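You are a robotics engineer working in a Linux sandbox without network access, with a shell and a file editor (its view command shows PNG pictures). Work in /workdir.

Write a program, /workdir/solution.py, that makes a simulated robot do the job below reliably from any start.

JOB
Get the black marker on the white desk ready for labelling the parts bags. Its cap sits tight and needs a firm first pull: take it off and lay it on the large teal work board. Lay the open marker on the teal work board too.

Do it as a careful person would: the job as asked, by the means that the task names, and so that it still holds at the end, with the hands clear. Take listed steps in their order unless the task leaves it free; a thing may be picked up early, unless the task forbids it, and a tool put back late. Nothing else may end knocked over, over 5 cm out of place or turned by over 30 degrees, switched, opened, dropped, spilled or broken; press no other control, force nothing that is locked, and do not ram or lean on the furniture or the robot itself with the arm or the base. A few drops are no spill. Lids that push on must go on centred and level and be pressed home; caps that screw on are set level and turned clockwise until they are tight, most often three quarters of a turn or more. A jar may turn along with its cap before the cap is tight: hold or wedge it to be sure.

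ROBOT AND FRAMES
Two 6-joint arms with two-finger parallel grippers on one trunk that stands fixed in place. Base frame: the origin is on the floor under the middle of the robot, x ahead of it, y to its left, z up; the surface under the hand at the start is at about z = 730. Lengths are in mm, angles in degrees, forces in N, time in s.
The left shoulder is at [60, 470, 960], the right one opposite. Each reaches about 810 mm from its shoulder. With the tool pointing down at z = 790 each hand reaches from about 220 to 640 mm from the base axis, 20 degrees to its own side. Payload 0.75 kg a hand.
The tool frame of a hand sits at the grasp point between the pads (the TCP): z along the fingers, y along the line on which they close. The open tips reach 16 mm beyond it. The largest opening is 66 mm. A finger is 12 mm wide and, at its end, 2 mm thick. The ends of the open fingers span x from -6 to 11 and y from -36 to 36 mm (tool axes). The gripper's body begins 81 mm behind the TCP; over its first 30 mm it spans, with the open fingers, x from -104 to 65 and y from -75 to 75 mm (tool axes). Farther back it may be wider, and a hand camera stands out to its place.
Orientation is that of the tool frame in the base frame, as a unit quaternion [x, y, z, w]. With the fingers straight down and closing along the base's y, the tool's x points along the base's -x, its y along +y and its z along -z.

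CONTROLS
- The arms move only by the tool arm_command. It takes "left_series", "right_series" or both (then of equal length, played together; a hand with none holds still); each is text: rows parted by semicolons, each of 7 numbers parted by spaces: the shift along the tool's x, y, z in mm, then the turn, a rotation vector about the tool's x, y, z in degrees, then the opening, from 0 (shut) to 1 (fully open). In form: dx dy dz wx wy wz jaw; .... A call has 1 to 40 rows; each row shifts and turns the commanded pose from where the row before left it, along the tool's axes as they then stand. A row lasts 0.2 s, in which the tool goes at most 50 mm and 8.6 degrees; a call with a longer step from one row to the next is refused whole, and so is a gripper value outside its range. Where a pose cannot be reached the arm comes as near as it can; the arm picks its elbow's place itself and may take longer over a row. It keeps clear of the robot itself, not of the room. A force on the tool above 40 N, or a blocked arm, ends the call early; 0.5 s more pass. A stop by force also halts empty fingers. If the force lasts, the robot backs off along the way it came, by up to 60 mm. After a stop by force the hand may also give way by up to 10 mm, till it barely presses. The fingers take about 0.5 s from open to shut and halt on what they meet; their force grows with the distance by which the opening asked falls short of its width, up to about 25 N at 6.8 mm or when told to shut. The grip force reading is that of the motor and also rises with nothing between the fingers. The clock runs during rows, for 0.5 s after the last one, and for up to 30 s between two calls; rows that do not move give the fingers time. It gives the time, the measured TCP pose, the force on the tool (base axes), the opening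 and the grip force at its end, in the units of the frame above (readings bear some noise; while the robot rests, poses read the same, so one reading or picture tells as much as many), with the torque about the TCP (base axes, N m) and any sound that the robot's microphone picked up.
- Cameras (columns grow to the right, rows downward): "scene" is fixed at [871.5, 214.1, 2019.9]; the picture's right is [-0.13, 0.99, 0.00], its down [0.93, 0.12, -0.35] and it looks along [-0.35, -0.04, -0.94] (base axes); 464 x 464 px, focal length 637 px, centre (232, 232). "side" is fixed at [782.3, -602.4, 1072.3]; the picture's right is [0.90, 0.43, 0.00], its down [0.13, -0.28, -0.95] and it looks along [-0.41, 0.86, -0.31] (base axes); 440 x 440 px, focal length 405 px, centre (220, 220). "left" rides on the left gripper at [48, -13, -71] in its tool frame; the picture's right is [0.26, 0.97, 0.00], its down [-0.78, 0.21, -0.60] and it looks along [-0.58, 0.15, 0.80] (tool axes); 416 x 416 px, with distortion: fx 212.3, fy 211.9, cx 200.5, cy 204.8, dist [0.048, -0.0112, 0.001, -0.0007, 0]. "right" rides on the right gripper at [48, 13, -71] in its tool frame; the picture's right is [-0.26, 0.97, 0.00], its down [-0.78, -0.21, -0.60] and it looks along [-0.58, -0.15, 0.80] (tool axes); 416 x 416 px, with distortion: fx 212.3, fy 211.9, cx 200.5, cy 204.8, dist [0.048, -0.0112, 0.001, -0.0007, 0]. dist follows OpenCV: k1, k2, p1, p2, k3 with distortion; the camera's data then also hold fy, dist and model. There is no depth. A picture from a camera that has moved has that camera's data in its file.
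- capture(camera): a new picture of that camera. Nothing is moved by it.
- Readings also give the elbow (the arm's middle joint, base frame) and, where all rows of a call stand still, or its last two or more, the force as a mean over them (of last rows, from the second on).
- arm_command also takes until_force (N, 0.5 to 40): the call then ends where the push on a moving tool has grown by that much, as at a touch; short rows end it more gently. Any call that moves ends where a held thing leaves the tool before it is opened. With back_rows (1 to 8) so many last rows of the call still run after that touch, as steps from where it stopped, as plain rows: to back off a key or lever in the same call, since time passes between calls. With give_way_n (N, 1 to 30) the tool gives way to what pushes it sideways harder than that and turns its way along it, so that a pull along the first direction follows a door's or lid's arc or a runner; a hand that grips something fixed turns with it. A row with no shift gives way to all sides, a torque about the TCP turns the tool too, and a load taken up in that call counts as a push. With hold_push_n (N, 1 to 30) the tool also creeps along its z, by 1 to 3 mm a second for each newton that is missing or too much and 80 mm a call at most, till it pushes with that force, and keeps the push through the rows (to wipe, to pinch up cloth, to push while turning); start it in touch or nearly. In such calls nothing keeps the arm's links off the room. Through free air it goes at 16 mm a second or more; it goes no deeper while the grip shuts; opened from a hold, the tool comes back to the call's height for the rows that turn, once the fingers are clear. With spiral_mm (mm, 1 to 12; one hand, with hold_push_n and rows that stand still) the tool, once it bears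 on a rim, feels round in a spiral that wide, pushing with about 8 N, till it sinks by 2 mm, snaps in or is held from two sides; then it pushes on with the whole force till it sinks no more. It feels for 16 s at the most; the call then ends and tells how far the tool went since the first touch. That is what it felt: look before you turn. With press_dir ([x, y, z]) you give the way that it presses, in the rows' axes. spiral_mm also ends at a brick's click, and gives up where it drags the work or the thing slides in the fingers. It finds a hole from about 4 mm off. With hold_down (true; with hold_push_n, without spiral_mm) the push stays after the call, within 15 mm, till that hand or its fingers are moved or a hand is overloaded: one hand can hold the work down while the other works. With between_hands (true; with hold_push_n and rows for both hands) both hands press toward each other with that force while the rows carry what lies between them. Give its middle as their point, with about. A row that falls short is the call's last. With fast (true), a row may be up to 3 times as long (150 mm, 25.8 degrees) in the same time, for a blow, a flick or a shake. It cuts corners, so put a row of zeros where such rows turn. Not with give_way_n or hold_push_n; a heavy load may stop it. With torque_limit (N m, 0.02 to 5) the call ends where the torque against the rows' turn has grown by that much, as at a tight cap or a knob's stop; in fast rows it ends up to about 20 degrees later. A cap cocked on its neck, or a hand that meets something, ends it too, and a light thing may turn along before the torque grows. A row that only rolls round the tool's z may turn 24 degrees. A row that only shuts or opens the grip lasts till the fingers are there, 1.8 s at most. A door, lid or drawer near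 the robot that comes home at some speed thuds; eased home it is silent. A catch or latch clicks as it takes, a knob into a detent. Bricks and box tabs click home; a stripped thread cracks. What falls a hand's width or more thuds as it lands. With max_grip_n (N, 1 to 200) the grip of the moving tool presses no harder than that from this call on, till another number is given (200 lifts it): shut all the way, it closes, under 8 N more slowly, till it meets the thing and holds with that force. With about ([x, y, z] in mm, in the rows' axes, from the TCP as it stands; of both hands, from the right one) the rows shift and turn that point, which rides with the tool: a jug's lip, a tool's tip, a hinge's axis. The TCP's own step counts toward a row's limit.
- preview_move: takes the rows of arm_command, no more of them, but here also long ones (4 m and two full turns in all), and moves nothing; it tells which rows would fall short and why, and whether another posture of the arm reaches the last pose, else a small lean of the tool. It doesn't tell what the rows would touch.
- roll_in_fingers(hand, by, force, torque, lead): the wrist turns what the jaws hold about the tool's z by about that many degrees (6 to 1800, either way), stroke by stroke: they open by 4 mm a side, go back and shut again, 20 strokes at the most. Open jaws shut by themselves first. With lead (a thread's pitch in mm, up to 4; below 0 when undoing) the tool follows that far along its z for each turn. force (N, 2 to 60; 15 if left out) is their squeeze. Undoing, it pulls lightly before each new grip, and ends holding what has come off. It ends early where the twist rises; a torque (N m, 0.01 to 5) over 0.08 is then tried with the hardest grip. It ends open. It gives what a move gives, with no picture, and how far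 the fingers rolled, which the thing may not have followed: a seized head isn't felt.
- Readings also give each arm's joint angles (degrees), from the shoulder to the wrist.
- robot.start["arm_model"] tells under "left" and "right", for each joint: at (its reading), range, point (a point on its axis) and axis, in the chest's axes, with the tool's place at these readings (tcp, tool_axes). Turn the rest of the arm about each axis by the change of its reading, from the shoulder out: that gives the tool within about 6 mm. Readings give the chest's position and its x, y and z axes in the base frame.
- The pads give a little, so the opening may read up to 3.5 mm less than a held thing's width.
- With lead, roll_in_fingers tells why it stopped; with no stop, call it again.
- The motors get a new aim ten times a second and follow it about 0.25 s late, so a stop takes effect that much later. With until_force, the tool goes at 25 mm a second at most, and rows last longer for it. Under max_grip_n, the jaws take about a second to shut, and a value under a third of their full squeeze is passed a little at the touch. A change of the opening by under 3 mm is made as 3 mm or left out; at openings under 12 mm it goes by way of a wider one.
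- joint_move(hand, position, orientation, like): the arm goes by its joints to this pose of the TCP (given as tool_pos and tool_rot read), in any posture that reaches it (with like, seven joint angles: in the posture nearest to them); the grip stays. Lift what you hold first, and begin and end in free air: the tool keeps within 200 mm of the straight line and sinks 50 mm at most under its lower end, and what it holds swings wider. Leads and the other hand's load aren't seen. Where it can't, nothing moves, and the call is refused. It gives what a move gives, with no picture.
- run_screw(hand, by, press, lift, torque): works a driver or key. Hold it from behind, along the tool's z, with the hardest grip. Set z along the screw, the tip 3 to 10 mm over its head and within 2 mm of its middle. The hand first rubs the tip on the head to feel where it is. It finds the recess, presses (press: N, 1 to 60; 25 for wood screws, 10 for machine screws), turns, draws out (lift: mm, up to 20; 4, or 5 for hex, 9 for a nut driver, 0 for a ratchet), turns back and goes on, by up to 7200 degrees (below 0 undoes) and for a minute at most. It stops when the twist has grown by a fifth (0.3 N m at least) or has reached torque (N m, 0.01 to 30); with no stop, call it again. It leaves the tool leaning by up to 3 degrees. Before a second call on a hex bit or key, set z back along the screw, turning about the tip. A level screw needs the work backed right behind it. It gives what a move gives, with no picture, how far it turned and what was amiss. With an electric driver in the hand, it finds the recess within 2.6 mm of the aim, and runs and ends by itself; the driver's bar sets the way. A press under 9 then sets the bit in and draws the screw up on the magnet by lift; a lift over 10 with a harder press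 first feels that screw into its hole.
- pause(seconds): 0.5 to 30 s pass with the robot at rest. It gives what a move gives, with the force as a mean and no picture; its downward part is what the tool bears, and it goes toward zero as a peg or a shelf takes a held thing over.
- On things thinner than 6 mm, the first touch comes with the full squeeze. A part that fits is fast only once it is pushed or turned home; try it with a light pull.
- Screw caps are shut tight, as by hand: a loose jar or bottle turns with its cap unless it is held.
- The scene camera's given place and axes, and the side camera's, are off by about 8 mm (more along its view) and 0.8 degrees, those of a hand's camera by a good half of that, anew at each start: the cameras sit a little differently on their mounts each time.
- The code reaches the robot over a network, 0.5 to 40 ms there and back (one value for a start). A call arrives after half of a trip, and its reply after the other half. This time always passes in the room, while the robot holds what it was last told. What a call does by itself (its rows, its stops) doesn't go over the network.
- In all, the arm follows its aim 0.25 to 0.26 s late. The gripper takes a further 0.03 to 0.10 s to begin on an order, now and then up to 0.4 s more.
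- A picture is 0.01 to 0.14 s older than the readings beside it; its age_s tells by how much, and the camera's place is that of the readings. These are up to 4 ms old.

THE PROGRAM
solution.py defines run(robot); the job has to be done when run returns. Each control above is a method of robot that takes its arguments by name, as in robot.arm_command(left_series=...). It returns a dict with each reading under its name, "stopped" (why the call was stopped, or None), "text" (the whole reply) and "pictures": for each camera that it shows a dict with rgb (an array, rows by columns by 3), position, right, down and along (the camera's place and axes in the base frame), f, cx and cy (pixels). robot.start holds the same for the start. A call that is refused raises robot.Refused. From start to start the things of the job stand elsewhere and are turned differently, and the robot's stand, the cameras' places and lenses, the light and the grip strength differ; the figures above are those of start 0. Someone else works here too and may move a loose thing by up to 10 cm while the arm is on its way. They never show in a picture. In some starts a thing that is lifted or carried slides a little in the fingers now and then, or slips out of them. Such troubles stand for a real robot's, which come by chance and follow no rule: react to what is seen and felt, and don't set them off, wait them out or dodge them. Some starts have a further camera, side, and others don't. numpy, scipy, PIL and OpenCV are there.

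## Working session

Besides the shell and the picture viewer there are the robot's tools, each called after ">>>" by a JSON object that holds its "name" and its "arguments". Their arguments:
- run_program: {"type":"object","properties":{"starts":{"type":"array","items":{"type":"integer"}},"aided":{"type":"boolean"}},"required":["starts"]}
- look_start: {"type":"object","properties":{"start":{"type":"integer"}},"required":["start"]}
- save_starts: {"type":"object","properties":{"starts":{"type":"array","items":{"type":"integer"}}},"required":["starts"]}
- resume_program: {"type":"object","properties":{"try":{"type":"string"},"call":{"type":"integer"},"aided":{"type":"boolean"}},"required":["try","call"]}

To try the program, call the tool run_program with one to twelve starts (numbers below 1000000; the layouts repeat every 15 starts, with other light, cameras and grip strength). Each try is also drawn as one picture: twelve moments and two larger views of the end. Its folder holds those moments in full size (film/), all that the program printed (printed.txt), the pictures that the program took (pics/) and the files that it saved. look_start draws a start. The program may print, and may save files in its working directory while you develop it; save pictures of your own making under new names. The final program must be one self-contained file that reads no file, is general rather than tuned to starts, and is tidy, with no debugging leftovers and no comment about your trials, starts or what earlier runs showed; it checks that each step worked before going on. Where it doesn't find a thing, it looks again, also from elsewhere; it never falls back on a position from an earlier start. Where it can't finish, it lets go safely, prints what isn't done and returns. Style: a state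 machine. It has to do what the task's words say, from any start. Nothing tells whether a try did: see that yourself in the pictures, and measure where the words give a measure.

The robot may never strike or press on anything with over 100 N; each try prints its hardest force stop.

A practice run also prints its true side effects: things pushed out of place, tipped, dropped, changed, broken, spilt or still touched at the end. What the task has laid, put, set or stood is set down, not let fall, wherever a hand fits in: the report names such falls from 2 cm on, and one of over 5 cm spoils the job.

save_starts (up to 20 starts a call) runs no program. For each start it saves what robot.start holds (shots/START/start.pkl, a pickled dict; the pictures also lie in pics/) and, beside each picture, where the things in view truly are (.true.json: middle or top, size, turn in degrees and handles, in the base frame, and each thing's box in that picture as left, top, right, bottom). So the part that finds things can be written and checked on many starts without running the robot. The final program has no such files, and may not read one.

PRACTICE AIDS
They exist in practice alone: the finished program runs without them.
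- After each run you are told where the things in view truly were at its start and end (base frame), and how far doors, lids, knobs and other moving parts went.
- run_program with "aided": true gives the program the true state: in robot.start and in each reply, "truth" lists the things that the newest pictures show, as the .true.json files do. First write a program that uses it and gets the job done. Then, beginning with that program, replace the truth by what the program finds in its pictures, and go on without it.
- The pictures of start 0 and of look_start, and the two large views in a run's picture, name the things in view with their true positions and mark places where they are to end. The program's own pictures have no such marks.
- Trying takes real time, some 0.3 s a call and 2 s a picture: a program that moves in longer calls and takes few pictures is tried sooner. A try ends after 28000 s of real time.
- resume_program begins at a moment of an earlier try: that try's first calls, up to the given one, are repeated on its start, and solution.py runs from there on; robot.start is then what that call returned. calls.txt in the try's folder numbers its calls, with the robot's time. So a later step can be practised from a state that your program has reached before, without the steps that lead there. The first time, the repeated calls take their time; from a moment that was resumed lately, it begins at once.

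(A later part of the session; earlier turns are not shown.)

```bash
cd /workdir && ls runs && cat runs/007_start0/trace.txt | cut -c1-260 | tail -150
```

```text
002_start6
003_start6
004_start6
005_start0
005_start1
005_start2
005_start3
005_start4
005_start5
006_start0
007_start0
    # 3 capture scene log 3
    > find_thing Shape(name='marker', length=137.0, flare=1.15) [c=[386.2   4.7] h=89.3 L=137.5 w=9.6 ew=[ 9.1 11.5] free=(True, True) q=1.00] share=0.00 misfit=0.11 (0.9s)
    #4 r t=9.9 d=[ 61.8 222.9   3. ] toe=[385.  -44.9 848.6] h=89.1 ln=34.9 rl=0.5 F=[-11.1 -10.7   3.4] w=66.0 g=0.1 
    # 5 capture right log 5
    > camera_offset (array([-5.2,  0.8,  7.2]), 0.9060217240787066) (0.2s)
    > find_thing Shape(name='marker', length=137.0, flare=1.15) [c=[387.8  18.5] h=92.2 L=136.0 w=9.8 ew=[ 9.5 11.1] free=(True, True) q=0.99] share=0.00 misfit=0.07 (0.2s)
    > align ('right', array([-2., 16.])) (0.0s)
    #6 r t=12.2 d=[  4.4  21.9 -63.5] toe=[392.  -21.  785.1] h=92.3 ln=35.2 rl=0.3 F=[-11.2 -10.8   4.9] w=66.0 g=0.0 
    #7 r t=13.1 d=[ -2.4  -2.3 -15.1] toe=[392.2 -19.1 774.5] h=92.9 ln=35.8 rl=0.7 F=[1.6 0.  5.7] w=66.0 g=0.1 
    #8 r t=13.8 d=[-2.7 -4.3 -4.6] toe=[390.3 -20.9 770.3] h=93.3 ln=36.2 rl=0.9 F=[3.4 4.2 5.2] w=66.0 g=0.0 
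    #9 r t=14.6 d=[-0.8 -2.3 -0. ] toe=[389.4 -26.1 766.6] h=91.7 ln=34.6 rl=0.1 F=[-0.4  0.1  2. ] w=66.0 g=0.1 
    #10 r t=15.3 d=[ 0.1  2.7 -0. ] toe=[388.  -27.  764.7] h=91.3 ln=34.3 rl=-0.4 F=[-13.5 -12.9   4.7] w=66.0 g=0.0 
    #11 r t=16.0 d=[ 1.5  3.6 -0. ] toe=[389.2 -23.2 765.2] h=91.3 ln=34.3 rl=-0.4 F=[-13.6 -12.8   4.8] w=66.0 g=0.0 
    # 12 capture right log 12
    > aim [c=[385.8  15.3] h=92.3 L=128.0 w=9.9 ew=[ 9.7 11. ] free=(True, False) q=0.96] want=[387.3 -22.7] miss=[-1.9  0.5] (0.1s)
    #13 r t=17.4 d=[-1.9  0.5 -9.2] toe=[385.7 -21.7 755.6] h=91.2 ln=34.2 rl=-0.8 F=[ -8.9 -10.3   6.2] w=31.9 g=0.0 
    #14 r t=18.1 d=[-1. -1. -4.] toe=[385.9 -21.1 753.1] h=91.4 ln=34.4 rl=-0.6 F=[-6.2 -6.4  5.4] w=31.9 g=0.0 
    #15 r t=18.9 d=[ 0.8 -1.  -3. ] toe=[385.2 -22.2 749.9] h=91.4 ln=34.1 rl=-0.8 F=[-9.8 -9.   4.7] w=31.9 g=0.0 
    #16 r t=19.6 d=[ 1.2 -0.3 -3. ] toe=[385.2 -23.5 745. ] h=91.4 ln=34.1 rl=-1.1 F=[-9.5 -9.2  6. ] w=31.9 g=0.1 
    #17 r t=20.4 d=[ 1.2  0.5 -3. ] toe=[386.4 -22.8 742.5] h=91.4 ln=34.1 rl=-1.1 F=[-12.8 -11.1   6.5] w=31.9 g=0.1 
    #18 r t=21.1 d=[ 0.5  0.1 -3. ] toe=[387.2 -23.5 739.8] h=91.4 ln=34.1 rl=-1.1 F=[-10.6  -8.4   6.2] w=31.9 g=0.1 
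    #19 r t=21.8 d=[ 0.   0.5 -3. ] toe=[387.1 -23.4 736.9] h=91.2 ln=34.0 rl=-1.3 F=[-11.5 -10.5   8. ] w=31.9 g=0.0 
    #20 r t=22.6 d=[ 0.1  0.4 -3. ] toe=[387.1 -23.2 734.1] h=91.2 ln=34.0 rl=-1.3 F=[-10.  -11.6   6.8] w=31.9 g=0.0 
    #21 r t=23.3 d=[ 0.1  0.3 -3. ] toe=[387.3 -23.  731.7] h=91.2 ln=34.0 rl=-1.3 F=[-10.2 -11.1   7.5] w=31.9 g=0.1 
    #22 r t=24.0 d=[ 0.   0.2 -3. ] toe=[388.  -22.7 728.3] h=91.1 ln=34.1 rl=-1.3 F=[-11.6 -11.8   8. ] w=31.9 g=0.1 
    #23 r t=24.8 d=[-0.4  0.  -3. ] toe=[389.1 -21.9 728.2] h=91.2 ln=34.2 rl=-1.1 F=[-13.  -13.9  11.6] w=31.6 g=0.1 
    #24 r t=25.6 d=[-0.8 -0.8 -3. ] toe=[390.1 -21.2 727.9] h=91.4 ln=34.3 rl=-0.8 F=[-11.9 -13.   10.9] w=31.5 g=0.1 
    #25 r t=26.4 d=[2.7 2.7 9.5] toe=[390.  -21.2 728. ] h=91.5 ln=34.2 rl=-0.8 F=[-9.7 -9.3  3.9] w=31.6 g=0.2 
    #26 r t=27.1 d=[1.1 1.1 4. ] toe=[390.4 -20.5 728.1] h=91.3 ln=34.1 rl=-0.7 F=[-2.9 -4.3  0.7] w=31.9 g=0.1 
    #27 r t=27.8 d=[1.1 1.1 4. ] toe=[390.7 -19.9 728.5] h=91.3 ln=34.3 rl=-0.7 F=[ 1.2 -1.6 -1.2] w=31.9 g=0.1 
    # 28 capture right log 28
    > aim [c=[385.    1.6] h=92.2 L=101.0 w=10.1 ew=[10.1 10.3] free=(True, False) q=0.88] want=[386.  -22.9] miss=[-4.7 -3. ] (0.1s)
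    #29 r t=28.9 d=[ 5.4  5.4 19.9] toe=[393.6 -16.8 737.8] h=92.1 ln=35.0 rl=0.3 F=[ 4.   1.7 -8.2] w=31.9 g=0.0 
    #30 r t=29.8 d=[-0.2 -0.1 16.7] toe=[397.  -14.  758.6] h=92.5 ln=35.5 rl=1.0 F=[ 10.8  10.  -10.3] w=31.9 g=0.1 
    #31 r t=30.7 d=[-11.   -8.9  -2.5] toe=[386.4 -23.1 756.5] h=92.4 ln=35.4 rl=0.6 F=[ 13.8  12.7 -10. ] w=31.9 g=0.1 
    #32 r t=31.5 d=[-1. -1. -4.] toe=[385.4 -23.3 756.3] h=92.3 ln=35.5 rl=0.7 F=[ 5.6  5.8 -7.7] w=31.9 g=0.1 
    #33 r t=32.2 d=[-1. -1. -4.] toe=[385.3 -23.6 756.2] h=92.4 ln=35.4 rl=0.6 F=[ 4.   4.  -3.9] w=31.9 g=0.0 
    #34 r t=33.0 d=[-1. -1. -4.] toe=[385.3 -23.6 756.2] h=92.4 ln=35.6 rl=0.6 F=[ 3.1  3.9 -1.2] w=31.9 g=0.1 
    #35 r t=33.7 d=[-1. -1. -4.] toe=[385.3 -24.1 755.6] h=92.2 ln=35.2 rl=0.6 F=[-2.5 -2.5  1.1] w=31.9 g=0.1 
    #36 r t=34.4 d=[-1. -1. -4.] toe=[385.  -23.9 755.6] h=92.2 ln=35.3 rl=0.5 F=[4.1 2.6 1.8] w=31.9 g=0.1 
    #37 r t=35.2 d=[-1.  -1.  -3.9] toe=[384.1 -25.5 752. ] h=92.1 ln=35.0 rl=0.3 F=[-5.9 -5.8  3.7] w=31.9 g=0.1 
    #38 r t=35.9 d=[ 1.1  1.5 -3. ] toe=[383.8 -25.9 746.7] h=91.9 ln=34.6 rl=-0.0 F=[-12.9 -12.7   5.6] w=31.9 g=0.0 
    #39 r t=36.6 d=[ 1.3  1.8 -3. ] toe=[385.  -24.9 743.4] h=91.8 ln=34.6 rl=-0.1 F=[-11.7 -11.3   6.8] w=31.9 g=0.1 
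    #40 r t=37.4 d=[ 0.6  1.2 -3. ] toe=[384.2 -24.2 739.7] h=91.8 ln=34.6 rl=-0.2 F=[-10.1 -11.4   7.1] w=31.9 g=0.1 
    #41 r t=38.1 d=[ 1.1  0.7 -3. ] toe=[383.9 -23.5 736.5] h=91.7 ln=34.6 rl=-0.3 F=[-10.6 -10.7   7.2] w=31.9 g=0.0 
    #42 r t=38.9 d=[ 1.2  0.4 -3. ] toe=[384.5 -23.2 733.6] h=91.8 ln=34.6 rl=-0.2 F=[-11.1 -11.5   8.2] w=31.9 g=0.0 
    #43 r t=39.6 d=[ 0.9  0.1 -3. ] toe=[385.2 -22.2 730.5] h=91.9 ln=34.6 rl=-0.3 F=[-10.2 -10.8   6.7] w=31.9 g=0.0 
    #44 r t=40.3 d=[ 0.5 -0.4 -3. ] toe=[385.5 -21.7 728. ] h=92.0 ln=34.7 rl=-0.2 F=[-9.9 -9.2  7.7] w=31.9 g=0.2 
    #45 r t=41.1 d=[ 0.3 -0.7 -3. ] toe=[386.7 -21.7 727.8] h=92.2 ln=34.9 rl=-0.1 F=[-10.6 -11.7  11.4] w=31.5 g=0.0 
    #46 r t=41.8 d=[-0.9 -0.8 -3. ] toe=[387.3 -21.3 727.8] h=91.9 ln=35.1 rl=-0.2 F=[-12.3 -13.8  14.6] w=31.0 g=0.1 
    #47 r t=42.6 d=[2.8 2.8 9.7] toe=[387.3 -21.  727.8] h=92.2 ln=34.7 rl=0.0 F=[-3.2 -2.7  0.8] w=31.8 g=0.5 
    #48 r t=43.5 d=[1.1 1.1 4. ] toe=[388.9 -20.5 728.3] h=92.0 ln=34.9 rl=0.2 F=[-4.  -3.2  0.2] w=31.9 g=0.0 
    #49 r t=44.3 d=[1.1 1.1 4. ] toe=[388.8 -20.4 728.7] h=92.3 ln=35.1 rl=0.2 F=[-2.3 -1.7 -0.2] w=31.9 g=0.0 
    # 50 capture right log 50
    > aim [c=[384.5   2.1] h=92.3 L=101.0 w=10.1 ew=[10.  10.2] free=(True, False) q=0.95] want=[385.5 -22.4] miss=[-3.4 -2. ] (0.1s)
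    #51 r t=45.6 d=[0. 0. 0.] toe=[389.7 -19.6 729.6] h=92.1 ln=35.3 rl=0.2 F=[-1.5 -1.3 -0.1] w=8.5 g=24.8 
    #52 l t=48.1 d=[  64.4 -229.9   -0.1] toe=[389.2  37.7 842.1] h=-88.2 ln=34.4 rl=-0.5 F=[-10.1  10.8   3.1] w=66.0 g=0.1 
    # 53 capture left log 53
    > camera_offset (array([-3. , -7. , -7.5]), 0.746791394425721) (0.2s)
    > aim [c=[396.5  23. ] h=-91.4 L=139.0 w=10.2 ew=[11.4 20.5] free=(True, True) q=0.78] want=[396.9  37.5] miss=[ 7.7 -0.2] (0.3s)
    #54 l t=49.9 d=[  7.9  -1.  -57.3] toe=[396.1  34.5 785.7] h=-91.2 ln=35.3 rl=0.0 F=[-11.    9.    4.4] w=66.0 g=0.1 
    #55 l t=50.9 d=[  0.8   3.  -15.7] toe=[397.7  35.7 772.4] h=-91.3 ln=35.5 rl=0.0 F=[-6.1  4.9  5.7] w=66.0 g=0.0 
    #56 l t=51.6 d=[-0.8  1.8 -2.4] toe=[399.3  35.5 772. ] h=-91.4 ln=35.8 rl=-0.3 F=[ 2.4 -2.6  4.6] w=66.0 g=0.0 
    #57 l t=52.3 d=[-2.4  2.  -2. ] toe=[397.2  38.  767.9] h=-91.2 ln=35.6 rl=-0.2 F=[ 4.3 -3.5  4. ] w=66.0 g=0.0 
    # 58 capture left log 58
    > camera_offset (array([-4. , -6.2, -6.8]), 0.7853064006318918) (0.2s)
    > aim [c=[392.9   8.3] h=-91.6 L=165.0 w=10.5 ew=[11.6  7.2] free=(True, False) q=0.66] want=[393.6  35.8] miss=[-3.6 -2.2] (0.3s)
    #59 l t=53.5 d=[ -3.5  -2.2 -11.9] toe=[395.2  36.3 758.5] h=-91.5 ln=35.9 rl=-0.5 F=[ 3.8 -0.5  4.5] w=31.9 g=0.1 
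    #60 l t=54.3 d=[-1.5 -0.5 -2.5] toe=[393.3  35.3 755.5] h=-91.5 ln=35.9 rl=-0.5 F=[ 3.  -1.5  4.9] w=31.9 g=0.0 
    #61 l t=55.0 d=[-1.1  1.  -3.9] toe=[392.2  36.8 750.9] h=-91.6 ln=35.6 rl=-0.3 F=[0.7 0.1 4. ] w=31.9 g=0.1 
    #62 l t=55.8 d=[ 0.9 -0.6 -3. ] toe=[390.8  37.8 747.2] h=-91.3 ln=35.2 rl=0.1 F=[-3.2  4.2  5.4] w=31.9 g=0.1 
    #63 l t=56.5 d=[ 1.7 -1.2 -3. ] toe=[390.5  38.1 742.6] h=-91.0 ln=35.1 rl=0.4 F=[-9.1  8.3  6.5] w=31.9 g=0.1 
    #64 l t=57.2 d=[ 1.9 -1.4 -3. ] toe=[391.2  37.1 738.9] h=-90.6 ln=35.2 rl=0.5 F=[-9.4  9.4  6.8] w=31.9 g=0.1 
    #65 l t=58.0 d=[ 1.5 -0.8 -3. ] toe=[392.5  35.9 736.5] h=-90.6 ln=35.2 rl=0.5 F=[-10.8   8.4   6. ] w=31.9 g=0.1 
    #66 l t=58.7 d=[ 0.7 -0.1 -3. ] toe=[392.9  35.3 733. ] h=-90.6 ln=35.2 rl=0.6 F=[-9.   8.6  7.1] w=31.9 g=0.1 
    #67 l t=59.5 d=[ 0.5  0.3 -3. ] toe=[394.   34.9 730.2] h=-90.8 ln=35.2 rl=0.5 F=[-7.8  8.   7.2] w=31.9 g=0.1 
    #68 l t=60.2 d=[-0.2  0.5 -3. ] toe=[394.5  35.2 727.1] h=-90.8 ln=35.2 rl=0.6 F=[-9.6  8.3  7.7] w=31.9 g=0.1 
    #69 l t=60.9 d=[-0.5  0.3 -3. ] toe=[395.3  34.5 726.1] h=-90.9 ln=35.3 rl=0.2 F=[-3.4  2.8  5.5] w=31.9 g=0.1 
    #70 l t=61.7 d=[-0.9  0.8 -3. ] toe=[395.8  34.1 725.6] h=-91.1 ln=35.6 rl=0.1 F=[-7.3  4.7  7.5] w=31.9 g=0.0 
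    #71 l t=62.4 d=[-0.9  0.8 -3. ] toe=[396.   34.1 725.5] h=-91.1 ln=35.5 rl=0.1 F=[-6.1  3.7  9.4] w=31.9 g=0.1 
    #72 l t=63.3 d=[ 3.5 -3.2 11.2] toe=[396.   34.  725.5] h=-90.8 ln=35.5 rl=0.3 F=[-1.9  0.8  2.2] w=31.8 g=0.1 
    #73 l t=64.1 d=[ 1.2 -1.1  3.9] toe=[396.   34.2 725.5] h=-91.0 ln=35.1 rl=0.3 F=[-6.4  4.1 -0.3] w=31.9 g=0.1 
    #74 l t=64.9 d=[ 1.2 -1.1  4. ] toe=[396.7  33.4 726.5] h=-90.6 ln=35.5 rl=0.3 F=[ 2.8 -2.9 -2.8] w=31.9 g=0.0 
    # 75 capture left log 75
    > aim [c=[391.9  24.3] h=-91.6 L=140.0 w=11.5 ew=[13.3 19. ] free=(True, False) q=0.77] want=[392.4  39.3] miss=[-4.3  5.9] (0.1s)
    #76 l t=65.9 d=[ 5.7 -5.5 19.9] toe=[400.1  31.  737.6] h=-91.8 ln=36.0 rl=-0.8 F=[ 1.7 -2.9 -9.1] w=31.9 g=0.0 
    #77 l t=66.9 d=[-0.1  0.1 14.9] toe=[402.7  28.7 755.2] h=-92.2 ln=36.5 rl=-1.3 F=[ 10.9 -10.7 -10. ] w=31.9 g=0.2 
    #78 l t=67.8 d=[-10.   10.2   0.6] toe=[392.   39.1 754.9] h=-91.3 ln=35.1 rl=0.0 F=[ 10.7 -10.5  -9.1] w=31.9 g=0.1 
    #79 l t=68.5 d=[-1.1  1.  -4. ] toe=[390.9  39.9 754. ] h=-91.2 ln=34.9 rl=0.1 F=[ 5.1 -6.1 -7.5] w=31.9 g=0.1 
    #80 l t=69.3 d=[-1.1  1.  -4. ] toe=[390.8  39.9 754.1] h=-91.4 ln=35.1 rl=0.0 F=[ 7.8 -8.7 -4.8] w=31.9 g=0.1 
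    #81 l t=70.0 d=[-1.1  1.  -4. ] toe=[389.9  40.9 754. ] h=-91.3 ln=34.9 rl=0.4 F=[-3.5  0.8 -1.4] w=31.9 g=0.0 
    #82 l t=70.9 d=[-1.1  1.  -4. ] toe=[390.2  40.9 754.1] h=-91.1 ln=35.0 rl=0.5 F=[1.  0.6 0.3] w=31.9 g=0.1 
    #83 l t=71.6 d=[-1.  1. -4.] toe=[390.7  41.5 753.7] h=-91.2 ln=34.6 rl=0.3 F=[-3.4  4.1  4.6] w=31.9 g=0.0 
    #84 l t=72.3 d=[ 1.  -1.3 -3. ] toe=[389.7  42.1 749. ] h=-91.1 ln=34.4 rl=0.6 F=[-9.7 10.7  5.4] w=31.9 g=0.1 
    #85 l t=73.1 d=[ 1.6 -1.7 -3. ] toe=[390.3  41.5 745.7] h=-90.9 ln=34.3 rl=0.7 F=[-8.9  9.8  6.6] w=31.9 g=0.1 
    #86 l t=73.8 d=[ 1.2 -1.3 -3. ] toe=[392.9  39.6 742.7] h=-90.9 ln=34.4 rl=0.6 F=[-10.1   9.1   5.9] w=31.9 g=0.0 
    #87 l t=74.6 d=[-0.3 -0.2 -3. ] toe=[392.   39.2 739.5] h=-90.8 ln=34.3 rl=0.9 F=[-8.9  9.3  7.9] w=31.9 g=0.0 
    #88 l t=75.3 d=[ 0.2  0.1 -3. ] toe=[392.   39.  736.8] h=-90.8 ln=34.3 rl=0.9 F=[-9.4  9.1  6.8] w=31.9 g=0.1 
    #89 l t=76.0 d=[ 0.2  0.2 -3. ] toe=[391.7  38.8 733.8] h=-91.0 ln=34.3 rl=0.8 F=[-9.   9.7  6.8] w=31.9 g=0.0 
    #90 l t=76.8 d=[ 0.4  0.3 -3. ] toe=[391.7  38.9 730.3] h=-91.0 ln=34.3 rl=0.8 F=[-9.2 10.   6.4] w=31.9 g=0.0 
    #91 l t=77.5 d=[ 0.4  0.2 -3. ] toe=[392.1  38.5 728.2] h=-91.0 ln=34.3 rl=0.8 F=[-9.5  8.1  7.3] w=31.9 g=0.1 
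    #92 l t=78.2 d=[ 0.2  0.5 -3. ] toe=[392.2  38.7 725.6] h=-91.1 ln=34.5 rl=0.8 F=[-6.9  7.7  6.1] w=31.9 g=0.0 
    #93 l t=79.0 d=[ 0.1  0.4 -3. ] toe=[392.9  38.3 725.6] h=-91.2 ln=34.7 rl=0.7 F=[-10.7  11.5  11.2] w=31.3 g=0.0 
    #94 l t=79.7 d=[-0.9  0.8 -3. ] toe=[393.9  37.6 725.3] h=-91.4 ln=35.0 rl=0.4 F=[-5.7  8.3 12.4] w=31.2 g=0.1 
    #95 l t=80.5 d=[ 2.9 -2.7  9.6] toe=[394.1  37.5 725.3] h=-91.3 ln=35.0 rl=0.4 F=[-1.8  2.4  4.8] w=31.3 g=0.1 
    #96 l t=81.4 d=[ 1.2 -1.1  4. ] toe=[394.5  37.1 725.7] h=-91.3 ln=34.8 rl=0.4 F=[-4.5  2.5  0.6] w=31.9 g=0.1 
    #97 l t=82.1 d=[ 1.2 -1.1  4. ] toe=[395.   37.1 726.5] h=-91.3 ln=34.9 rl=0.4 F=[-1.4  1.7 -1.4] w=31.9 g=0.1 
    # 98 capture left log 98
    > aim [c=[392.5  27.1] h=-91.9 L=135.0 w=11.6 ew=[13.3 17.3] free=(True, False) q=0.87] want=[392.9  39.6] miss=[-2.1  2.5] (0.1s)
    #99 l t=83.4 d=[0. 0. 0.] toe=[394.3  36.5 726.3] h=-91.9 ln=34.8 rl=0.1 F=[-3.8  3.8  0. ] w=8.7 g=25.4 
    #100 l t=84.1 d=[ 1.2 -1.1  4. ] toe=[394.1  36.1 726.4] h=-92.2 ln=34.7 rl=-0.0 F=[-1.5 -0.1 -2.9] w=8.7 g=24.8 
    #100 r t=84.1 d=[1.1 1.1 4. ] toe=[393.2 -20.  732.6] h=92.0 ln=35.3 rl=0.4 F=[-1.3 -1.9 -3.8] w=8.5 g=24.8 
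    #101 l t=84.8 d=[ 1.2 -1.1  4. ] toe=[395.1  36.1 727. ] h=-92.5 ln=35.1 rl=-0.2 F=[ 9.  -7.4 -6.4] w=8.7 g=25.3 
    #101 r t=84.8 d=[1.1 1.1 4. ] toe=[394.4 -19.7 733.3] h=92.2 ln=35.4 rl=0.7 F=[ 5.2  2.3 -6.3] w=8.5 g=24.6 
    #102 l t=85.6 d=[ 1.2 -1.1  4. ] toe=[395.5  36.3 727.5] h=-92.2 ln=35.2 rl=-0.1 F=[ 6.  -6.9 -8.4] w=8.5 g=24.7 
    #102 r t=85.6 d=[1.1 1.1 4. ] toe=[394.9 -19.7 733.8] h=92.3 ln=35.5 rl=0.8 F=[10.7  7.3 -8.9] w=8.5 g=25.5 
    #103 l t=86.3 d=[ 2.6 -2.4  8.7] toe=[398.3  36.  732.9] h=-92.3 ln=35.3 rl=-0.5 F=[ 0.8 -1.8 -9.7] w=8.5 g=25.4 
    #103 r t=86.3 d=[2.4 2.4 8.9] toe=[397.9 -19.8 739.6] h=92.6 ln=35.7 rl=1.4 F=[ 9.6  5.2 -9.7] w=8.5 g=25.3 
    #104 l t=87.1 d=[-0.  0.  4.] toe=[400.2  36.2 737.4] h=-92.6 ln=35.5 rl=-0.9 F=[  8.   -5.8 -11.6] w=8.5 g=25.3 
    #104 r t=87.1 d=[-0.  0.  4.] toe=[399.9 -19.6 744.3] h=92.7 ln=35.7 rl=1.7 F=[ 9.1  4.1 -8.9] w=8.5 g=25.0 
    #105 l t=87.8 d=[-0.2  4.  -1.1] toe=[399.7  36.8 739.5] h=-92.8 ln=35.7 rl=-0.9 F=[  9.9 -10.7 -12.1] w=8.5 g=24.9 
    #105 r t=87.8 d=[ 0.2 -4.  -1.6] toe=[399.5 -19.1 746.5] h=92.9 ln=36.0 rl=1.9 F=[13.5 11.8 -8.5] w=8.5 g=25.0 
    #106 l t=88.5 d=[-0.2  4.  -3.3] toe=[397.3  36.5 740.4] h=-92.9 ln=36.2 rl=-0.8 F=[ 10.9 -14.1 -10.6] w=8.5 g=25.3 
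    #106 r t=88.5 d=[ 0.2 -3.9 -3.8] toe=[397.  -19.  747.5] h=93.1 ln=36.7 rl=1.8 F=[16.  15.5 -8.4] w=8.5 g=25.1 
    #107 l t=89.3 d=[-0.2  4.  -4. ] toe=[395.2  36.6 739.6] h=-93.1 ln=36.7 rl=-0.9 F=[ 10.6 -17.2  -9.9] w=8.5 g=25.1 
    #107 r t=89.3 d=[ 0.2 -4.  -4. ] toe=[394.9 -18.6 746.9] h=93.3 ln=37.1 rl=1.8 F=[14.6 19.4 -7.6] w=8.5 g=25.0 
    #108 l t=90.0 d=[-0.2  4.  -3.3] toe=[393.3  36.6 739.2] h=-93.5 ln=37.0 rl=-1.0 F=[ 10.5 -20.3 -10.5] w=8.5 g=24.0 
    #108 r t=90.0 d=[ 0.2 -4.  -4. ] toe=[393.1 -18.8 746.7] h=93.7 ln=37.5 rl=2.1 F=[13.9 22.  -7.5] w=8.5 g=24.8 
    #109 l t=90.8 d=[-0.2  4.  -3. ] toe=[391.5  36.9 738.6] h=-93.7 ln=37.4 rl=-1.1 F=[ 11.8 -24.4  -9.6] w=8.5 g=24.7 
    #109 r t=90.8 d=[ 0.2 -4.  -4. ] toe=[391.6 -18.4 746.4] h=94.1 ln=37.9 rl=2.2 F=[15.6 26.  -6.9] w=8.5 g=25.1 
    #110 l t=91.5 d=[-0.2  4.  -2.3] toe=[389.2  37.6 738.7] h=-93.8 ln=37.7 rl=-1.1 F=[ 11.7 -28.5 -10.4] w=8.5 g=25.0 
    #110 r t=91.5 d=[ 0.2 -4.  -3.6] toe=[389.3 -18.2 746.6] h=94.5 ln=38.2 rl=2.3 F=[13.  29.  -6.1] w=8.5 g=24.8 
    #111 l t=92.2 d=[-0.2  4.  -2.5] toe=[387.2  38.9 737.6] h=-94.0 ln=37.9 rl=-1.1 F=[ 11.4 -29.6  -9.9] w=8.5 g=24.7 
    #111 r t=92.2 d=[ 0.2 -4.  -3.9] toe=[387.  -18.8 745.5] h=95.1 ln=38.5 rl=2.4 F=[10.4 30.  -5.4] w=8.7 g=24.2 
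    #112 l t=93.0 d=[-0.2  4.  -1.3] toe=[384.9  40.6 737.2] h=-94.1 ln=38.0 rl=-1.1 F=[ 11.1 -30.8 -10.7] w=8.5 g=25.0 
    #112 r t=93.0 d=[ 0.2 -4.  -2.7] toe=[385.3 -19.3 744.4] h=95.4 ln=38.8 rl=2.5 F=[10.5 31.4 -3.4] w=8.5 g=24.7 
    #113 l t=93.7 d=[-0.2  4.  -0.9] toe=[386.2  44.4 736.2] h=-94.3 ln=38.0 rl=-1.2 F=[ 11.2 -31.4 -10. ] w=8.5 g=24.5 
    #113 r t=93.7 d=[ 0.2 -4.  -1.6] toe=[386.8 -23.7 742.2] h=95.4 ln=38.7 rl=2.5 F=[ 8.6 30.6 -5.7] w=8.7 g=25.2 
    #114 l t=94.5 d=[-0.2  4.  -0. ] toe=[385.   45.1 737.9] h=-94.5 ln=38.1 rl=-1.4 F=[  9.2 -34.3 -10.7] w=8.5 g=24.6 
    #114 r t=94.5 d=[ 0.2 -4.  -0. ] toe=[384.4 -24.9 742.2] h=95.4 ln=38.9 rl=2.4 F=[12.4 34.7 -6.5] w=8.7 g=24.9 
    #115 l t=95.2 d=[-0.3  4.  -1.6] toe=[394.6  63.8 732.4] h=-93.4 ln=37.4 rl=-1.3 F=[ 7.6 -7.1 -6.1] w=8.5 g=24.9 
    #115 r t=95.2 d=[ 0.1 -4.   0.1] toe=[394.2 -45.4 735.5] h=94.3 ln=37.7 rl=2.4 F=[ 6.6  6.3 -2.8] w=0.0 g=19.4 
stop the marker left the right hand
    #116 l t=96.0 d=[-1.3  1.1 -4. ] toe=[400.8  71.9 730.8] h=-92.7 ln=37.0 rl=-1.5 F=[ 2.9 -1.3 -0.6] w=8.5 g=24.8 stopped in row 1 (right hand): the held thing left the tool; the commanded pose is now the measured one
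Setback: stopped in row 1 (right hand): the held thing left the tool; the commanded pose is now the measured one
    #117 r t=97.2 d=[0. 0. 0.] toe=[400.3 -54.7 732.8] h=93.6 ln=37.0 rl=2.4 F=[-1.6 -1.7  0.3] w=6.0 g=0.0 
    #118 r t=98.3 d=[0. 0. 0.] toe=[400.4 -54.5 733. ] h=93.6 ln=37.1 rl=2.4 F=[-1.3  0.1  0.7] w=31.9 g=0.1 
    #119 r t=99.5 d=[ 6.1  5.2 19.8] toe=[402.6 -52.7 739.5] h=94.0 ln=37.5 rl=2.9 F=[ 3.4  3.8 -8.3] w=31.9 g=0.1 
    #120 r t=100.6 d=[-0.3 -0.3 28. ] toe=[405.7 -49.5 770.2] h=94.4 ln=38.1 rl=3.6 F=[ 11.6  11.  -10. ] w=31.9 g=0.1 
    #121 r t=101.7 d=[ 1.1  0.4 69.8] toe=[401.9 -52.1 835.8] h=93.6 ln=37.8 rl=2.7 F=[-1.3 -0.1 -9. ] w=66.0 g=0.1 
```

```bash
cd /workdir && for s in 0 1 2 3 4 5; do echo == $s; awk '/^PULL/{f=1} /^LAY_CAP/{f=0} f' runs/005_start$s/trace.txt | cut -c1-130 | awk '{print}' | grep ' r t=' | head -24; done | head -120
```

```text
== 0
    #70 r t=60.5 d=[1.2 1.1 4. ] toe=[391.8 -20.7 727.4] h=91.6 ln=35.7 rl=0.3 F=[-5.1 -3.1  1.4] w=8.5 g=24.6 
    #71 r t=61.3 d=[1.1 1.1 4. ] toe=[392.1 -20.8 727.6] h=92.1 ln=35.7 rl=0.5 F=[ 2.6  3.3 -2.7] w=8.5 g=24.8 
    #72 r t=62.0 d=[1.1 1.1 4. ] toe=[392.7 -20.8 727.9] h=92.4 ln=35.8 rl=0.7 F=[ 9.2  7.3 -5.3] w=8.5 g=25.0 
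    #73 r t=62.8 d=[1.1 1.1 4. ] toe=[392.8 -21.  728. ] h=92.3 ln=35.8 rl=0.7 F=[ 1.7  1.8 -6.3] w=8.5 g=24.6 
    #74 r t=63.5 d=[1.2 1.1 4. ] toe=[392.5 -21.4 728.4] h=92.1 ln=35.6 rl=0.5 F=[ 2.3  2.  -9.1] w=8.5 g=24.7 
    #75 r t=64.2 d=[1.1 1.1 4. ] toe=[393.6 -21.4 730.4] h=92.3 ln=35.7 rl=0.8 F=[ 1.9  2.  -8.5] w=8.5 g=25.7 
    #76 r t=65.0 d=[1.9 1.8 7. ] toe=[397.8 -20.9 737.1] h=92.8 ln=36.3 rl=1.5 F=[ 15.1   9.7 -10.2] w=8.5 g=24.4 
    #77 r t=65.7 d=[ 0.2 -4.  -0. ] toe=[397.8 -21.1 740. ] h=92.9 ln=36.7 rl=1.7 F=[ 14.7  12.7 -10.6] w=8.5 g=25.0 
    #78 r t=66.5 d=[ 0.2 -4.  -0. ] toe=[396.6 -21.3 744.1] h=93.0 ln=37.1 rl=1.9 F=[14.9 14.9 -9.3] w=8.5 g=24.5 
    #79 r t=67.2 d=[ 0.2 -4.  -0. ] toe=[395.1 -20.9 746.9] h=93.5 ln=37.5 rl=2.1 F=[ 14.1  18.5 -11.1] w=8.5 g=25.1 
    #80 r t=67.9 d=[ 0.2 -4.  -0. ] toe=[393.4 -20.9 749.4] h=93.7 ln=37.8 rl=2.1 F=[13.6 22.4 -9.7] w=8.5 g=24.9 
    #81 r t=68.7 d=[ 0.2 -4.   0. ] toe=[394.9 -27.6 746.7] h=93.6 ln=37.6 rl=2.1 F=[ 10.4  13.  -10.1] w=8.5 g=24.8  heard: pop
    #82 r t=69.4 d=[ 0.2 -4.   0. ] toe=[397.7 -37.6 742.6] h=93.5 ln=36.9 rl=2.0 F=[10.6 12.4 -8.9] w=8.5 g=24.7 
    #83 r t=70.2 d=[ 0.2 -4.   0. ] toe=[397.7 -43.  740.2] h=93.3 ln=36.8 rl=1.8 F=[ 13.   12.3 -10.8] w=8.5 g=25.1 
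    #84 r t=70.9 d=[ 0.2 -4.  -0. ] toe=[398.3 -46.3 741.3] h=93.4 ln=36.8 rl=1.8 F=[ 11.   12.2 -10.5] w=8.5 g=24.7 
    #85 r t=71.6 d=[ 0.2 -4.   0. ] toe=[397.6 -50.3 741.7] h=93.4 ln=36.8 rl=1.8 F=[ 11.8  11.4 -10.8] w=8.5 g=25.2 
    #86 r t=72.4 d=[ 0.2 -4.   0. ] toe=[399.  -54.7 741.3] h=93.4 ln=36.8 rl=1.8 F=[ 11.9  11.6 -10.3] w=8.5 g=24.7 
== 1
    #42 r t=39.8 d=[1.1 1.1 4. ] toe=[395.7 -23.4 736.2] h=85.4 ln=35.4 rl=-0.1 F=[3.4 1.3 2.9] w=8.5 g=25.0 
    #43 r t=40.6 d=[1.1 1.1 4. ] toe=[396.1 -23.6 736.3] h=85.5 ln=35.3 rl=0.0 F=[ 5.   4.1 -2.3] w=8.5 g=25.0 
    #44 r t=41.3 d=[1.1 1.1 4. ] toe=[396.3 -24.1 736.4] h=85.4 ln=35.5 rl=-0.0 F=[ 1.4  2.  -3.7] w=8.5 g=24.5 
    #45 r t=42.0 d=[1.1 1.1 4. ] toe=[396.8 -24.3 736.8] h=85.8 ln=35.5 rl=0.2 F=[ 7.4  8.  -6.6] w=8.5 g=25.3 
    #46 r t=42.8 d=[1.1 1.1 4. ] toe=[396.7 -24.1 736.9] h=85.7 ln=35.6 rl=0.1 F=[ 8.9  7.  -9.1] w=8.5 g=25.3 
    #47 r t=43.5 d=[1.1 1.1 3.9] toe=[396.8 -24.6 737.7] h=85.5 ln=35.3 rl=0.1 F=[  9.3   9.2 -11.7] w=8.5 g=25.3 
    #48 r t=44.3 d=[2.2 2.2 8.4] toe=[400.1 -24.9 742.6] h=85.9 ln=35.8 rl=0.7 F=[ 12.2   9.  -12. ] w=8.5 g=25.1 
    #49 r t=45.0 d=[-0.  0.  4.] toe=[400.9 -25.1 746.3] h=86.1 ln=35.8 rl=1.0 F=[ 11.8   7.1 -12.7] w=8.5 g=25.3 
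    #50 r t=45.7 d=[-0.3 -4.  -0. ] toe=[400.1 -25.6 751. ] h=86.3 ln=36.4 rl=1.1 F=[ 11.3   9.8 -10.5] w=8.5 g=25.0 
    #51 r t=46.5 d=[-0.3 -4.  -0. ] toe=[399.1 -25.6 753.4] h=86.4 ln=36.7 rl=1.2 F=[ 11.2  13.2 -10.2] w=8.5 g=24.4 
    #52 r t=47.2 d=[-0.3 -4.  -0. ] toe=[397.9 -27.8 754.6] h=86.3 ln=36.9 rl=1.0 F=[10.9 13.8 -9.3] w=8.5 g=25.1  heard: pop
    #53 r t=47.9 d=[-0.3 -4.   0. ] toe=[398.1 -33.  753.6] h=86.3 ln=36.7 rl=1.1 F=[ 11.7  13.6 -10.7] w=8.5 g=24.9 
    #54 r t=48.7 d=[-0.2 -4.   0. ] toe=[396.2 -38.4 752.3] h=87.0 ln=36.5 rl=1.3 F=[10.2 10.5 -9.6] w=8.5 g=25.5 
    #55 r t=49.4 d=[-0.3 -4.  -0. ] toe=[396.3 -42.7 752.8] h=86.9 ln=36.5 rl=1.2 F=[  9.2  11.5 -10.2] w=8.5 g=25.1 
    #56 r t=50.1 d=[-0.3 -4.   0. ] toe=[395.9 -46.2 753.5] h=87.0 ln=36.5 rl=1.3 F=[  9.4  10.5 -11.1] w=8.5 g=24.7 
    #57 r t=50.9 d=[-0.3 -4.  -0. ] toe=[395.8 -50.  753.9] h=87.0 ln=36.6 rl=1.3 F=[ 9.6 10.4 -9.9] w=8.5 g=25.4 
    #58 r t=51.6 d=[-0.3 -4.   0. ] toe=[395.9 -55.1 754.2] h=87.0 ln=36.6 rl=1.3 F=[ 9.3  9.9 -9.6] w=8.5 g=25.2 
== 2
    #46 r t=41.9 d=[1.1 1.1 4. ] toe=[390.8 -19.  728.6] h=90.6 ln=36.0 rl=0.4 F=[2.7 0.4 5.7] w=8.6 g=23.9 
    #47 r t=42.6 d=[1.1 1.1 4. ] toe=[390.7 -19.  728.5] h=90.5 ln=35.8 rl=0.3 F=[-1.6 -2.2  0.7] w=8.6 g=23.6 
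    #48 r t=43.3 d=[1.1 1.1 4. ] toe=[390.8 -19.  728.6] h=90.5 ln=35.8 rl=0.3 F=[ 1.3 -0.1 -1.7] w=8.6 g=24.0 
    #49 r t=44.0 d=[1.1 1.1 4. ] toe=[392. -19. 729.] h=90.9 ln=35.8 rl=0.7 F=[ 7.9  5.4 -5.2] w=8.6 g=24.1 
    #50 r t=45.0 d=[1.1 1.1 4. ] toe=[392.2 -19.4 729.7] h=91.0 ln=35.7 rl=0.8 F=[ 8.1  6.3 -7.3] w=8.6 g=24.0 
    #51 r t=45.7 d=[2.4 2.4 8.8] toe=[394.  -19.1 732. ] h=91.2 ln=36.1 rl=1.0 F=[  9.4   6.5 -10.2] w=8.6 g=23.7 
    #52 r t=46.4 d=[-0.   0.   6.6] toe=[395.8 -19.9 738.6] h=91.1 ln=36.1 rl=1.3 F=[  7.2   5.8 -10.6] w=8.6 g=24.1 
    #53 r t=47.1 d=[ 0.1 -4.  -0. ] toe=[395.2 -20.3 741.8] h=91.2 ln=36.3 rl=1.4 F=[ 12.8  12.3 -10.5] w=8.6 g=23.7 
    #54 r t=47.9 d=[ 0.1 -4.  -0. ] toe=[394.2 -20.5 744.6] h=91.4 ln=36.6 rl=1.3 F=[11.4 14.8 -9.6] w=8.6 g=24.2 
    #55 r t=48.6 d=[ 0.1 -4.  -0. ] toe=[392.1 -22.  746.1] h=91.6 ln=36.7 rl=1.4 F=[ 10.6  16.  -10.8] w=8.6 g=23.4  heard: pop
    #56 r t=49.3 d=[ 0.1 -4.  -0. ] toe=[391.8 -26.7 746.2] h=91.5 ln=36.9 rl=1.3 F=[ 10.3  15.7 -10.6] w=8.6 g=24.0 
    #57 r t=50.0 d=[ 0.1 -4.   0. ] toe=[393.6 -34.7 742.7] h=91.2 ln=36.4 rl=1.2 F=[ 10.6  11.3 -10.8] w=8.6 g=24.3 
    #58 r t=50.7 d=[ 0.1 -4.  -0. ] toe=[393.3 -38.5 742.7] h=91.4 ln=36.4 rl=1.2 F=[ 11.5  11.  -10.7] w=8.6 g=23.5 
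    #59 r t=51.4 d=[ 0.1 -4.   0. ] toe=[394.2 -42.3 742.9] h=91.5 ln=36.4 rl=1.4 F=[ 11.   12.6 -10.5] w=8.6 g=24.1 
    #60 r t=52.2 d=[ 0.1 -4.  -0. ] toe=[394.1 -46.3 743. ] h=91.5 ln=36.4 rl=1.4 F=[ 11.3  11.2 -11.1] w=8.6 g=23.7 
    #61 r t=52.9 d=[ 0.1 -4.  -0. ] toe=[393.9 -50.2 743.6] h=91.5 ln=36.4 rl=1.4 F=[ 11.7  11.3 -12.2] w=8.6 g=24.4 
    #62 r t=53.6 d=[ 0.1 -4.  -0. ] toe=[393.9 -54.  742.9] h=91.5 ln=36.4 rl=1.4 F=[ 10.8  10.8 -11.4] w=8.6 g=23.5 
== 3
    #74 r t=62.7 d=[1.3 1.  4. ] toe=[439.3 -69.2 729.6] h=87.3 ln=34.6 rl=-0.5 F=[8.  4.3 0.2] w=8.6 g=25.8 
    #75 r t=63.4 d=[1.3 0.9 4. ] toe=[439.3 -69.2 729.7] h=87.2 ln=34.7 rl=-0.5 F=[ 7.4  4.1 -1.8] w=8.6 g=25.9 
    #76 r t=64.3 d=[1.3 0.9 4. ] toe=[439.7 -69.1 729.9] h=87.1 ln=34.7 rl=-0.5 F=[ 3.9  3.5 -4.2] w=8.6 g=25.8 
    #77 r t=65.0 d=[1.3 0.9 4. ] toe=[439.5 -69.2 729.8] h=87.1 ln=34.7 rl=-0.2 F=[14.8  9.6 -8.9] w=8.6 g=26.3 
    #78 r t=65.8 d=[1.3 1.  4. ] toe=[439.  -69.8 730.3] h=87.0 ln=34.5 rl=-0.3 F=[  4.    4.3 -10.2] w=8.6 g=26.1 
    #79 r t=66.5 d=[1.3 1.  4. ] toe=[439.1 -69.4 730.7] h=87.4 ln=34.5 rl=-0.0 F=[  8.5   7.3 -12. ] w=8.6 g=26.1 
    #80 r t=67.2 d=[2.7 2.  8.9] toe=[443.5 -69.7 738.5] h=87.7 ln=34.9 rl=0.7 F=[ 11.2   6.1 -11.4] w=8.6 g=26.2 
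    #81 r t=68.1 d=[-0. -0.  4.] toe=[445.5 -69.5 743.6] h=87.9 ln=35.0 rl=1.0 F=[ 11.3   7.4 -13.3] w=8.5 g=26.1 
    #82 r t=68.8 d=[-0.1 -4.  -0. ] toe=[444.1 -69.5 746.1] h=88.1 ln=35.3 rl=1.1 F=[ 13.6  10.8 -11.1] w=8.6 g=26.4 
    #83 r t=69.6 d=[-0.1 -4.  -0. ] toe=[442.5 -69.3 749.4] h=88.2 ln=35.7 rl=1.1 F=[ 12.6  13.8 -11.2] w=8.6 g=25.2 
    #84 r t=70.3 d=[-0.1 -4.   0. ] toe=[440.2 -72.  748.4] h=88.6 ln=35.7 rl=1.1 F=[ 13.3  14.5 -10.3] w=8.5 g=25.8  heard: pop
    #85 r t=71.0 d=[-0.2 -4.   0. ] toe=[440.7 -77.  748.7] h=88.6 ln=35.6 rl=1.2 F=[12.  10.  -9.7] w=8.5 g=25.9 
    #86 r t=71.7 d=[-0.2 -4.  -0. ] toe=[444.  -84.2 749.6] h=88.5 ln=35.6 rl=1.4 F=[ 12.2  10.3 -10. ] w=8.5 g=26.2 
    #87 r t=72.4 d=[-0.1 -4.   0. ] toe=[443.7 -87.9 748.6] h=88.5 ln=35.6 rl=1.3 F=[ 12.1  10.  -10.1] w=8.5 g=26.3 
    #88 r t=73.2 d=[-0.2 -4.   0. ] toe=[444.2 -91.4 748.9] h=88.4 ln=35.6 rl=1.4 F=[12.2 10.  -9. ] w=8.5 g=25.8 
    #89 r t=73.9 d=[-0.1 -4.   0. ] toe=[444.5 -94.9 749.4] h=88.4 ln=35.6 rl=1.4 F=[ 12.4   9.1 -10.2] w=8.5 g=25.7 
    #90 r t=74.6 d=[-0.1 -4.  -0. ] toe=[443.1 -98.5 748.9] h=88.5 ln=35.6 rl=1.3 F=[11.7 10.  -9.1] w=8.5 g=26.7 
== 4
    #36 r t=35.8 d=[1.1 0.9 4. ] toe=[449.2 -27.  739.9] h=89.9 ln=35.7 rl=0.9 F=[-7.1 -4.8  4.3] w=8.4 g=26.7 
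    #37 r t=36.6 d=[1.1 0.9 4. ] toe=[449.3 -27.  739.9] h=89.9 ln=35.7 rl=1.0 F=[-8.3 -6.2  4.5] w=8.4 g=27.3 
    #38 r t=37.4 d=[1.1 0.9 4. ] toe=[449.3 -27.  740. ] h=89.9 ln=35.6 rl=1.1 F=[0.4 0.4 0.1] w=8.4 g=27.2 
    #39 r t=38.1 d=[1.1 0.9 4. ] toe=[449.4 -27.  740. ] h=90.1 ln=35.6 rl=1.1 F=[ 1.5  2.2 -3.2] w=8.4 g=27.2 
    #40 r t=38.9 d=[1.1 0.9 4. ] toe=[449.8 -26.8 740.1] h=90.3 ln=35.8 rl=1.4 F=[12.5 10.1 -6.1] w=8.4 g=27.6 
    #41 r t=39.9 d=[1.1 0.9 4. ] toe=[450.6 -27.3 740.5] h=90.1 ln=35.7 rl=1.5 F=[ 8.5  6.8 -7.3] w=8.4 g=26.9 
    #42 r t=40.8 d=[1.1 0.9 4. ] toe=[450.4 -27.7 741.2] h=90.2 ln=35.7 rl=1.4 F=[ 3.2  3.2 -9.2] w=8.4 g=27.0 
    #43 r t=41.5 d=[2.3 1.9 8.7] toe=[453.7 -27.7 746.7] h=90.4 ln=36.0 rl=1.8 F=[ 11.2   8.  -10.7] w=8.4 g=27.1 
    #44 r t=42.2 d=[-0. -0.  4.] toe=[455.2 -27.3 750.7] h=90.6 ln=36.1 rl=2.2 F=[ 13.8   9.1 -11.3] w=8.4 g=27.4 
    #45 r t=43.1 d=[ 0. -4. -0.] toe=[454.2 -27.9 753.9] h=90.6 ln=36.3 rl=2.2 F=[ 15.2  12.7 -10. ] w=8.4 g=27.2 
    #46 r t=43.8 d=[ 0. -4. -0.] toe=[453.1 -27.9 757.3] h=90.8 ln=36.8 rl=2.3 F=[ 16.2  16.5 -10.2] w=8.4 g=26.9 
    #47 r t=44.6 d=[ 0. -4. -0.] toe=[451.3 -28.  760.2] h=90.9 ln=37.1 rl=2.3 F=[16.5 19.2 -8.9] w=8.4 g=27.1 
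    #48 r t=45.3 d=[ 0.1 -4.  -0. ] toe=[450.3 -31.6 761. ] h=91.3 ln=37.1 rl=2.3 F=[15.5 16.2 -7.6] w=8.4 g=26.8  heard: pop
    #49 r t=46.0 d=[ 0. -4.  0.] toe=[452.9 -42.9 756. ] h=90.8 ln=36.5 rl=2.1 F=[16.3 12.2 -9. ] w=8.4 g=26.8 
    #50 r t=46.8 d=[ 0. -4.  0.] toe=[453.2 -47.5 755.2] h=91.0 ln=36.4 rl=2.2 F=[ 16.   11.9 -10.4] w=8.4 g=26.8 
    #51 r t=47.5 d=[ 0. -4. -0.] toe=[454.2 -51.4 755.4] h=90.9 ln=36.5 rl=2.2 F=[ 15.2  12.6 -10.4] w=8.4 g=27.4 
    #52 r t=48.3 d=[ 0. -4. -0.] toe=[454.1 -54.9 755.7] h=90.9 ln=36.5 rl=2.2 F=[15.  11.5 -9.7] w=8.4 g=26.7 
    #53 r t=49.0 d=[ 0. -4. -0.] toe=[454.3 -58.9 756.4] h=90.9 ln=36.5 rl=2.2 F=[ 14.8  11.6 -10. ] w=8.4 g=26.9 
== 5
    #69 r t=58.8 d=[1.  1.1 4. ] toe=[392.4  27.8 731.7] h=92.0 ln=37.0 rl=1.7 F=[ 0.6 -0.5  5.3] w=8.6 g=25.4 
    #70 r t=59.6 d=[1.  1.1 3.9] toe=[392.4  27.9 731.8] h=91.9 ln=36.7 rl=1.6 F=[-2.2 -4.7  2.5] w=8.6 g=24.7 
    #71 r t=60.4 d=[1.  1.1 4. ] toe=[393.1  28.  731.7] h=91.6 ln=36.8 rl=1.7 F=[-1.8 -3.2  0.5] w=8.6 g=24.8 
    #72 r t=61.2 d=[1.  1.1 4. ] toe=[392.8  28.3 732. ] h=92.0 ln=36.9 rl=1.8 F=[-0.1  1.1 -2.3] w=8.6 g=24.9 
    #73 r t=62.0 d=[1.  1.1 4. ] toe=[394.   27.7 732.6] h=91.9 ln=37.1 rl=1.7 F=[ 9.4  8.  -5.8] w=8.6 g=24.6 
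    #75 r t=63.7 d=[2.  2.3 8.7] toe=[396.7  28.  737.2] h=92.0 ln=37.4 rl=2.2 F=[ 3.9  3.3 -5.3] w=8.6 g=25.1 
    #76 r t=64.4 d=[-0.   0.   4.4] toe=[398.2  28.  742. ] h=92.3 ln=37.3 rl=2.6 F=[ 7.7  4.8 -8. ] w=8.6 g=24.5 
    #77 r t=65.2 d=[ 0.2 -4.  -0. ] toe=[397.5  28.  744.2] h=92.5 ln=37.6 rl=2.6 F=[12.8 12.8 -8.1] w=8.6 g=24.8 
    #78 r t=65.9 d=[ 0.2 -4.  -0. ] toe=[395.4  27.6 747.7] h=92.2 ln=38.1 rl=2.4 F=[13.7 17.9 -9.3] w=8.6 g=25.2 
    #79 r t=66.6 d=[ 0.2 -4.  -0. ] toe=[393.5  26.8 749.6] h=92.3 ln=38.4 rl=2.3 F=[13.  20.8 -8.7] w=8.6 g=25.2 
    #80 r t=67.4 d=[ 0.2 -4.   0. ] toe=[393.   21.4 747.6] h=92.1 ln=38.0 rl=2.1 F=[13.5 16.8 -8.9] w=8.6 g=25.2  heard: pop
    #81 r t=68.1 d=[ 0.2 -4.   0. ] toe=[393.2  11.3 741.3] h=92.3 ln=37.4 rl=2.0 F=[ 12.5  13.6 -10.2] w=8.6 g=25.1 
    #82 r t=68.8 d=[ 0.2 -4.  -0. ] toe=[394.    7.9 740.7] h=92.3 ln=37.4 rl=2.0 F=[ 12.3  14.5 -10.5] w=8.6 g=25.4 
    #83 r t=69.6 d=[ 0.2 -4.   0. ] toe=[393.8   4.1 740.9] h=92.3 ln=37.3 rl=1.9 F=[ 13.   14.3 -10.7] w=8.6 g=25.1 
    #84 r t=70.3 d=[ 0.2 -4.  -0. ] toe=[393.7   0.2 740.5] h=92.3 ln=37.3 rl=1.9 F=[11.5 14.6 -9.3] w=8.6 g=25.6 
    #85 r t=71.0 d=[ 0.2 -4.  -0. ] toe=[395.1  -4.5 740.8] h=92.2 ln=37.4 rl=1.9 F=[ 12.4  13.3 -10.6] w=8.6 g=25.0 
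```

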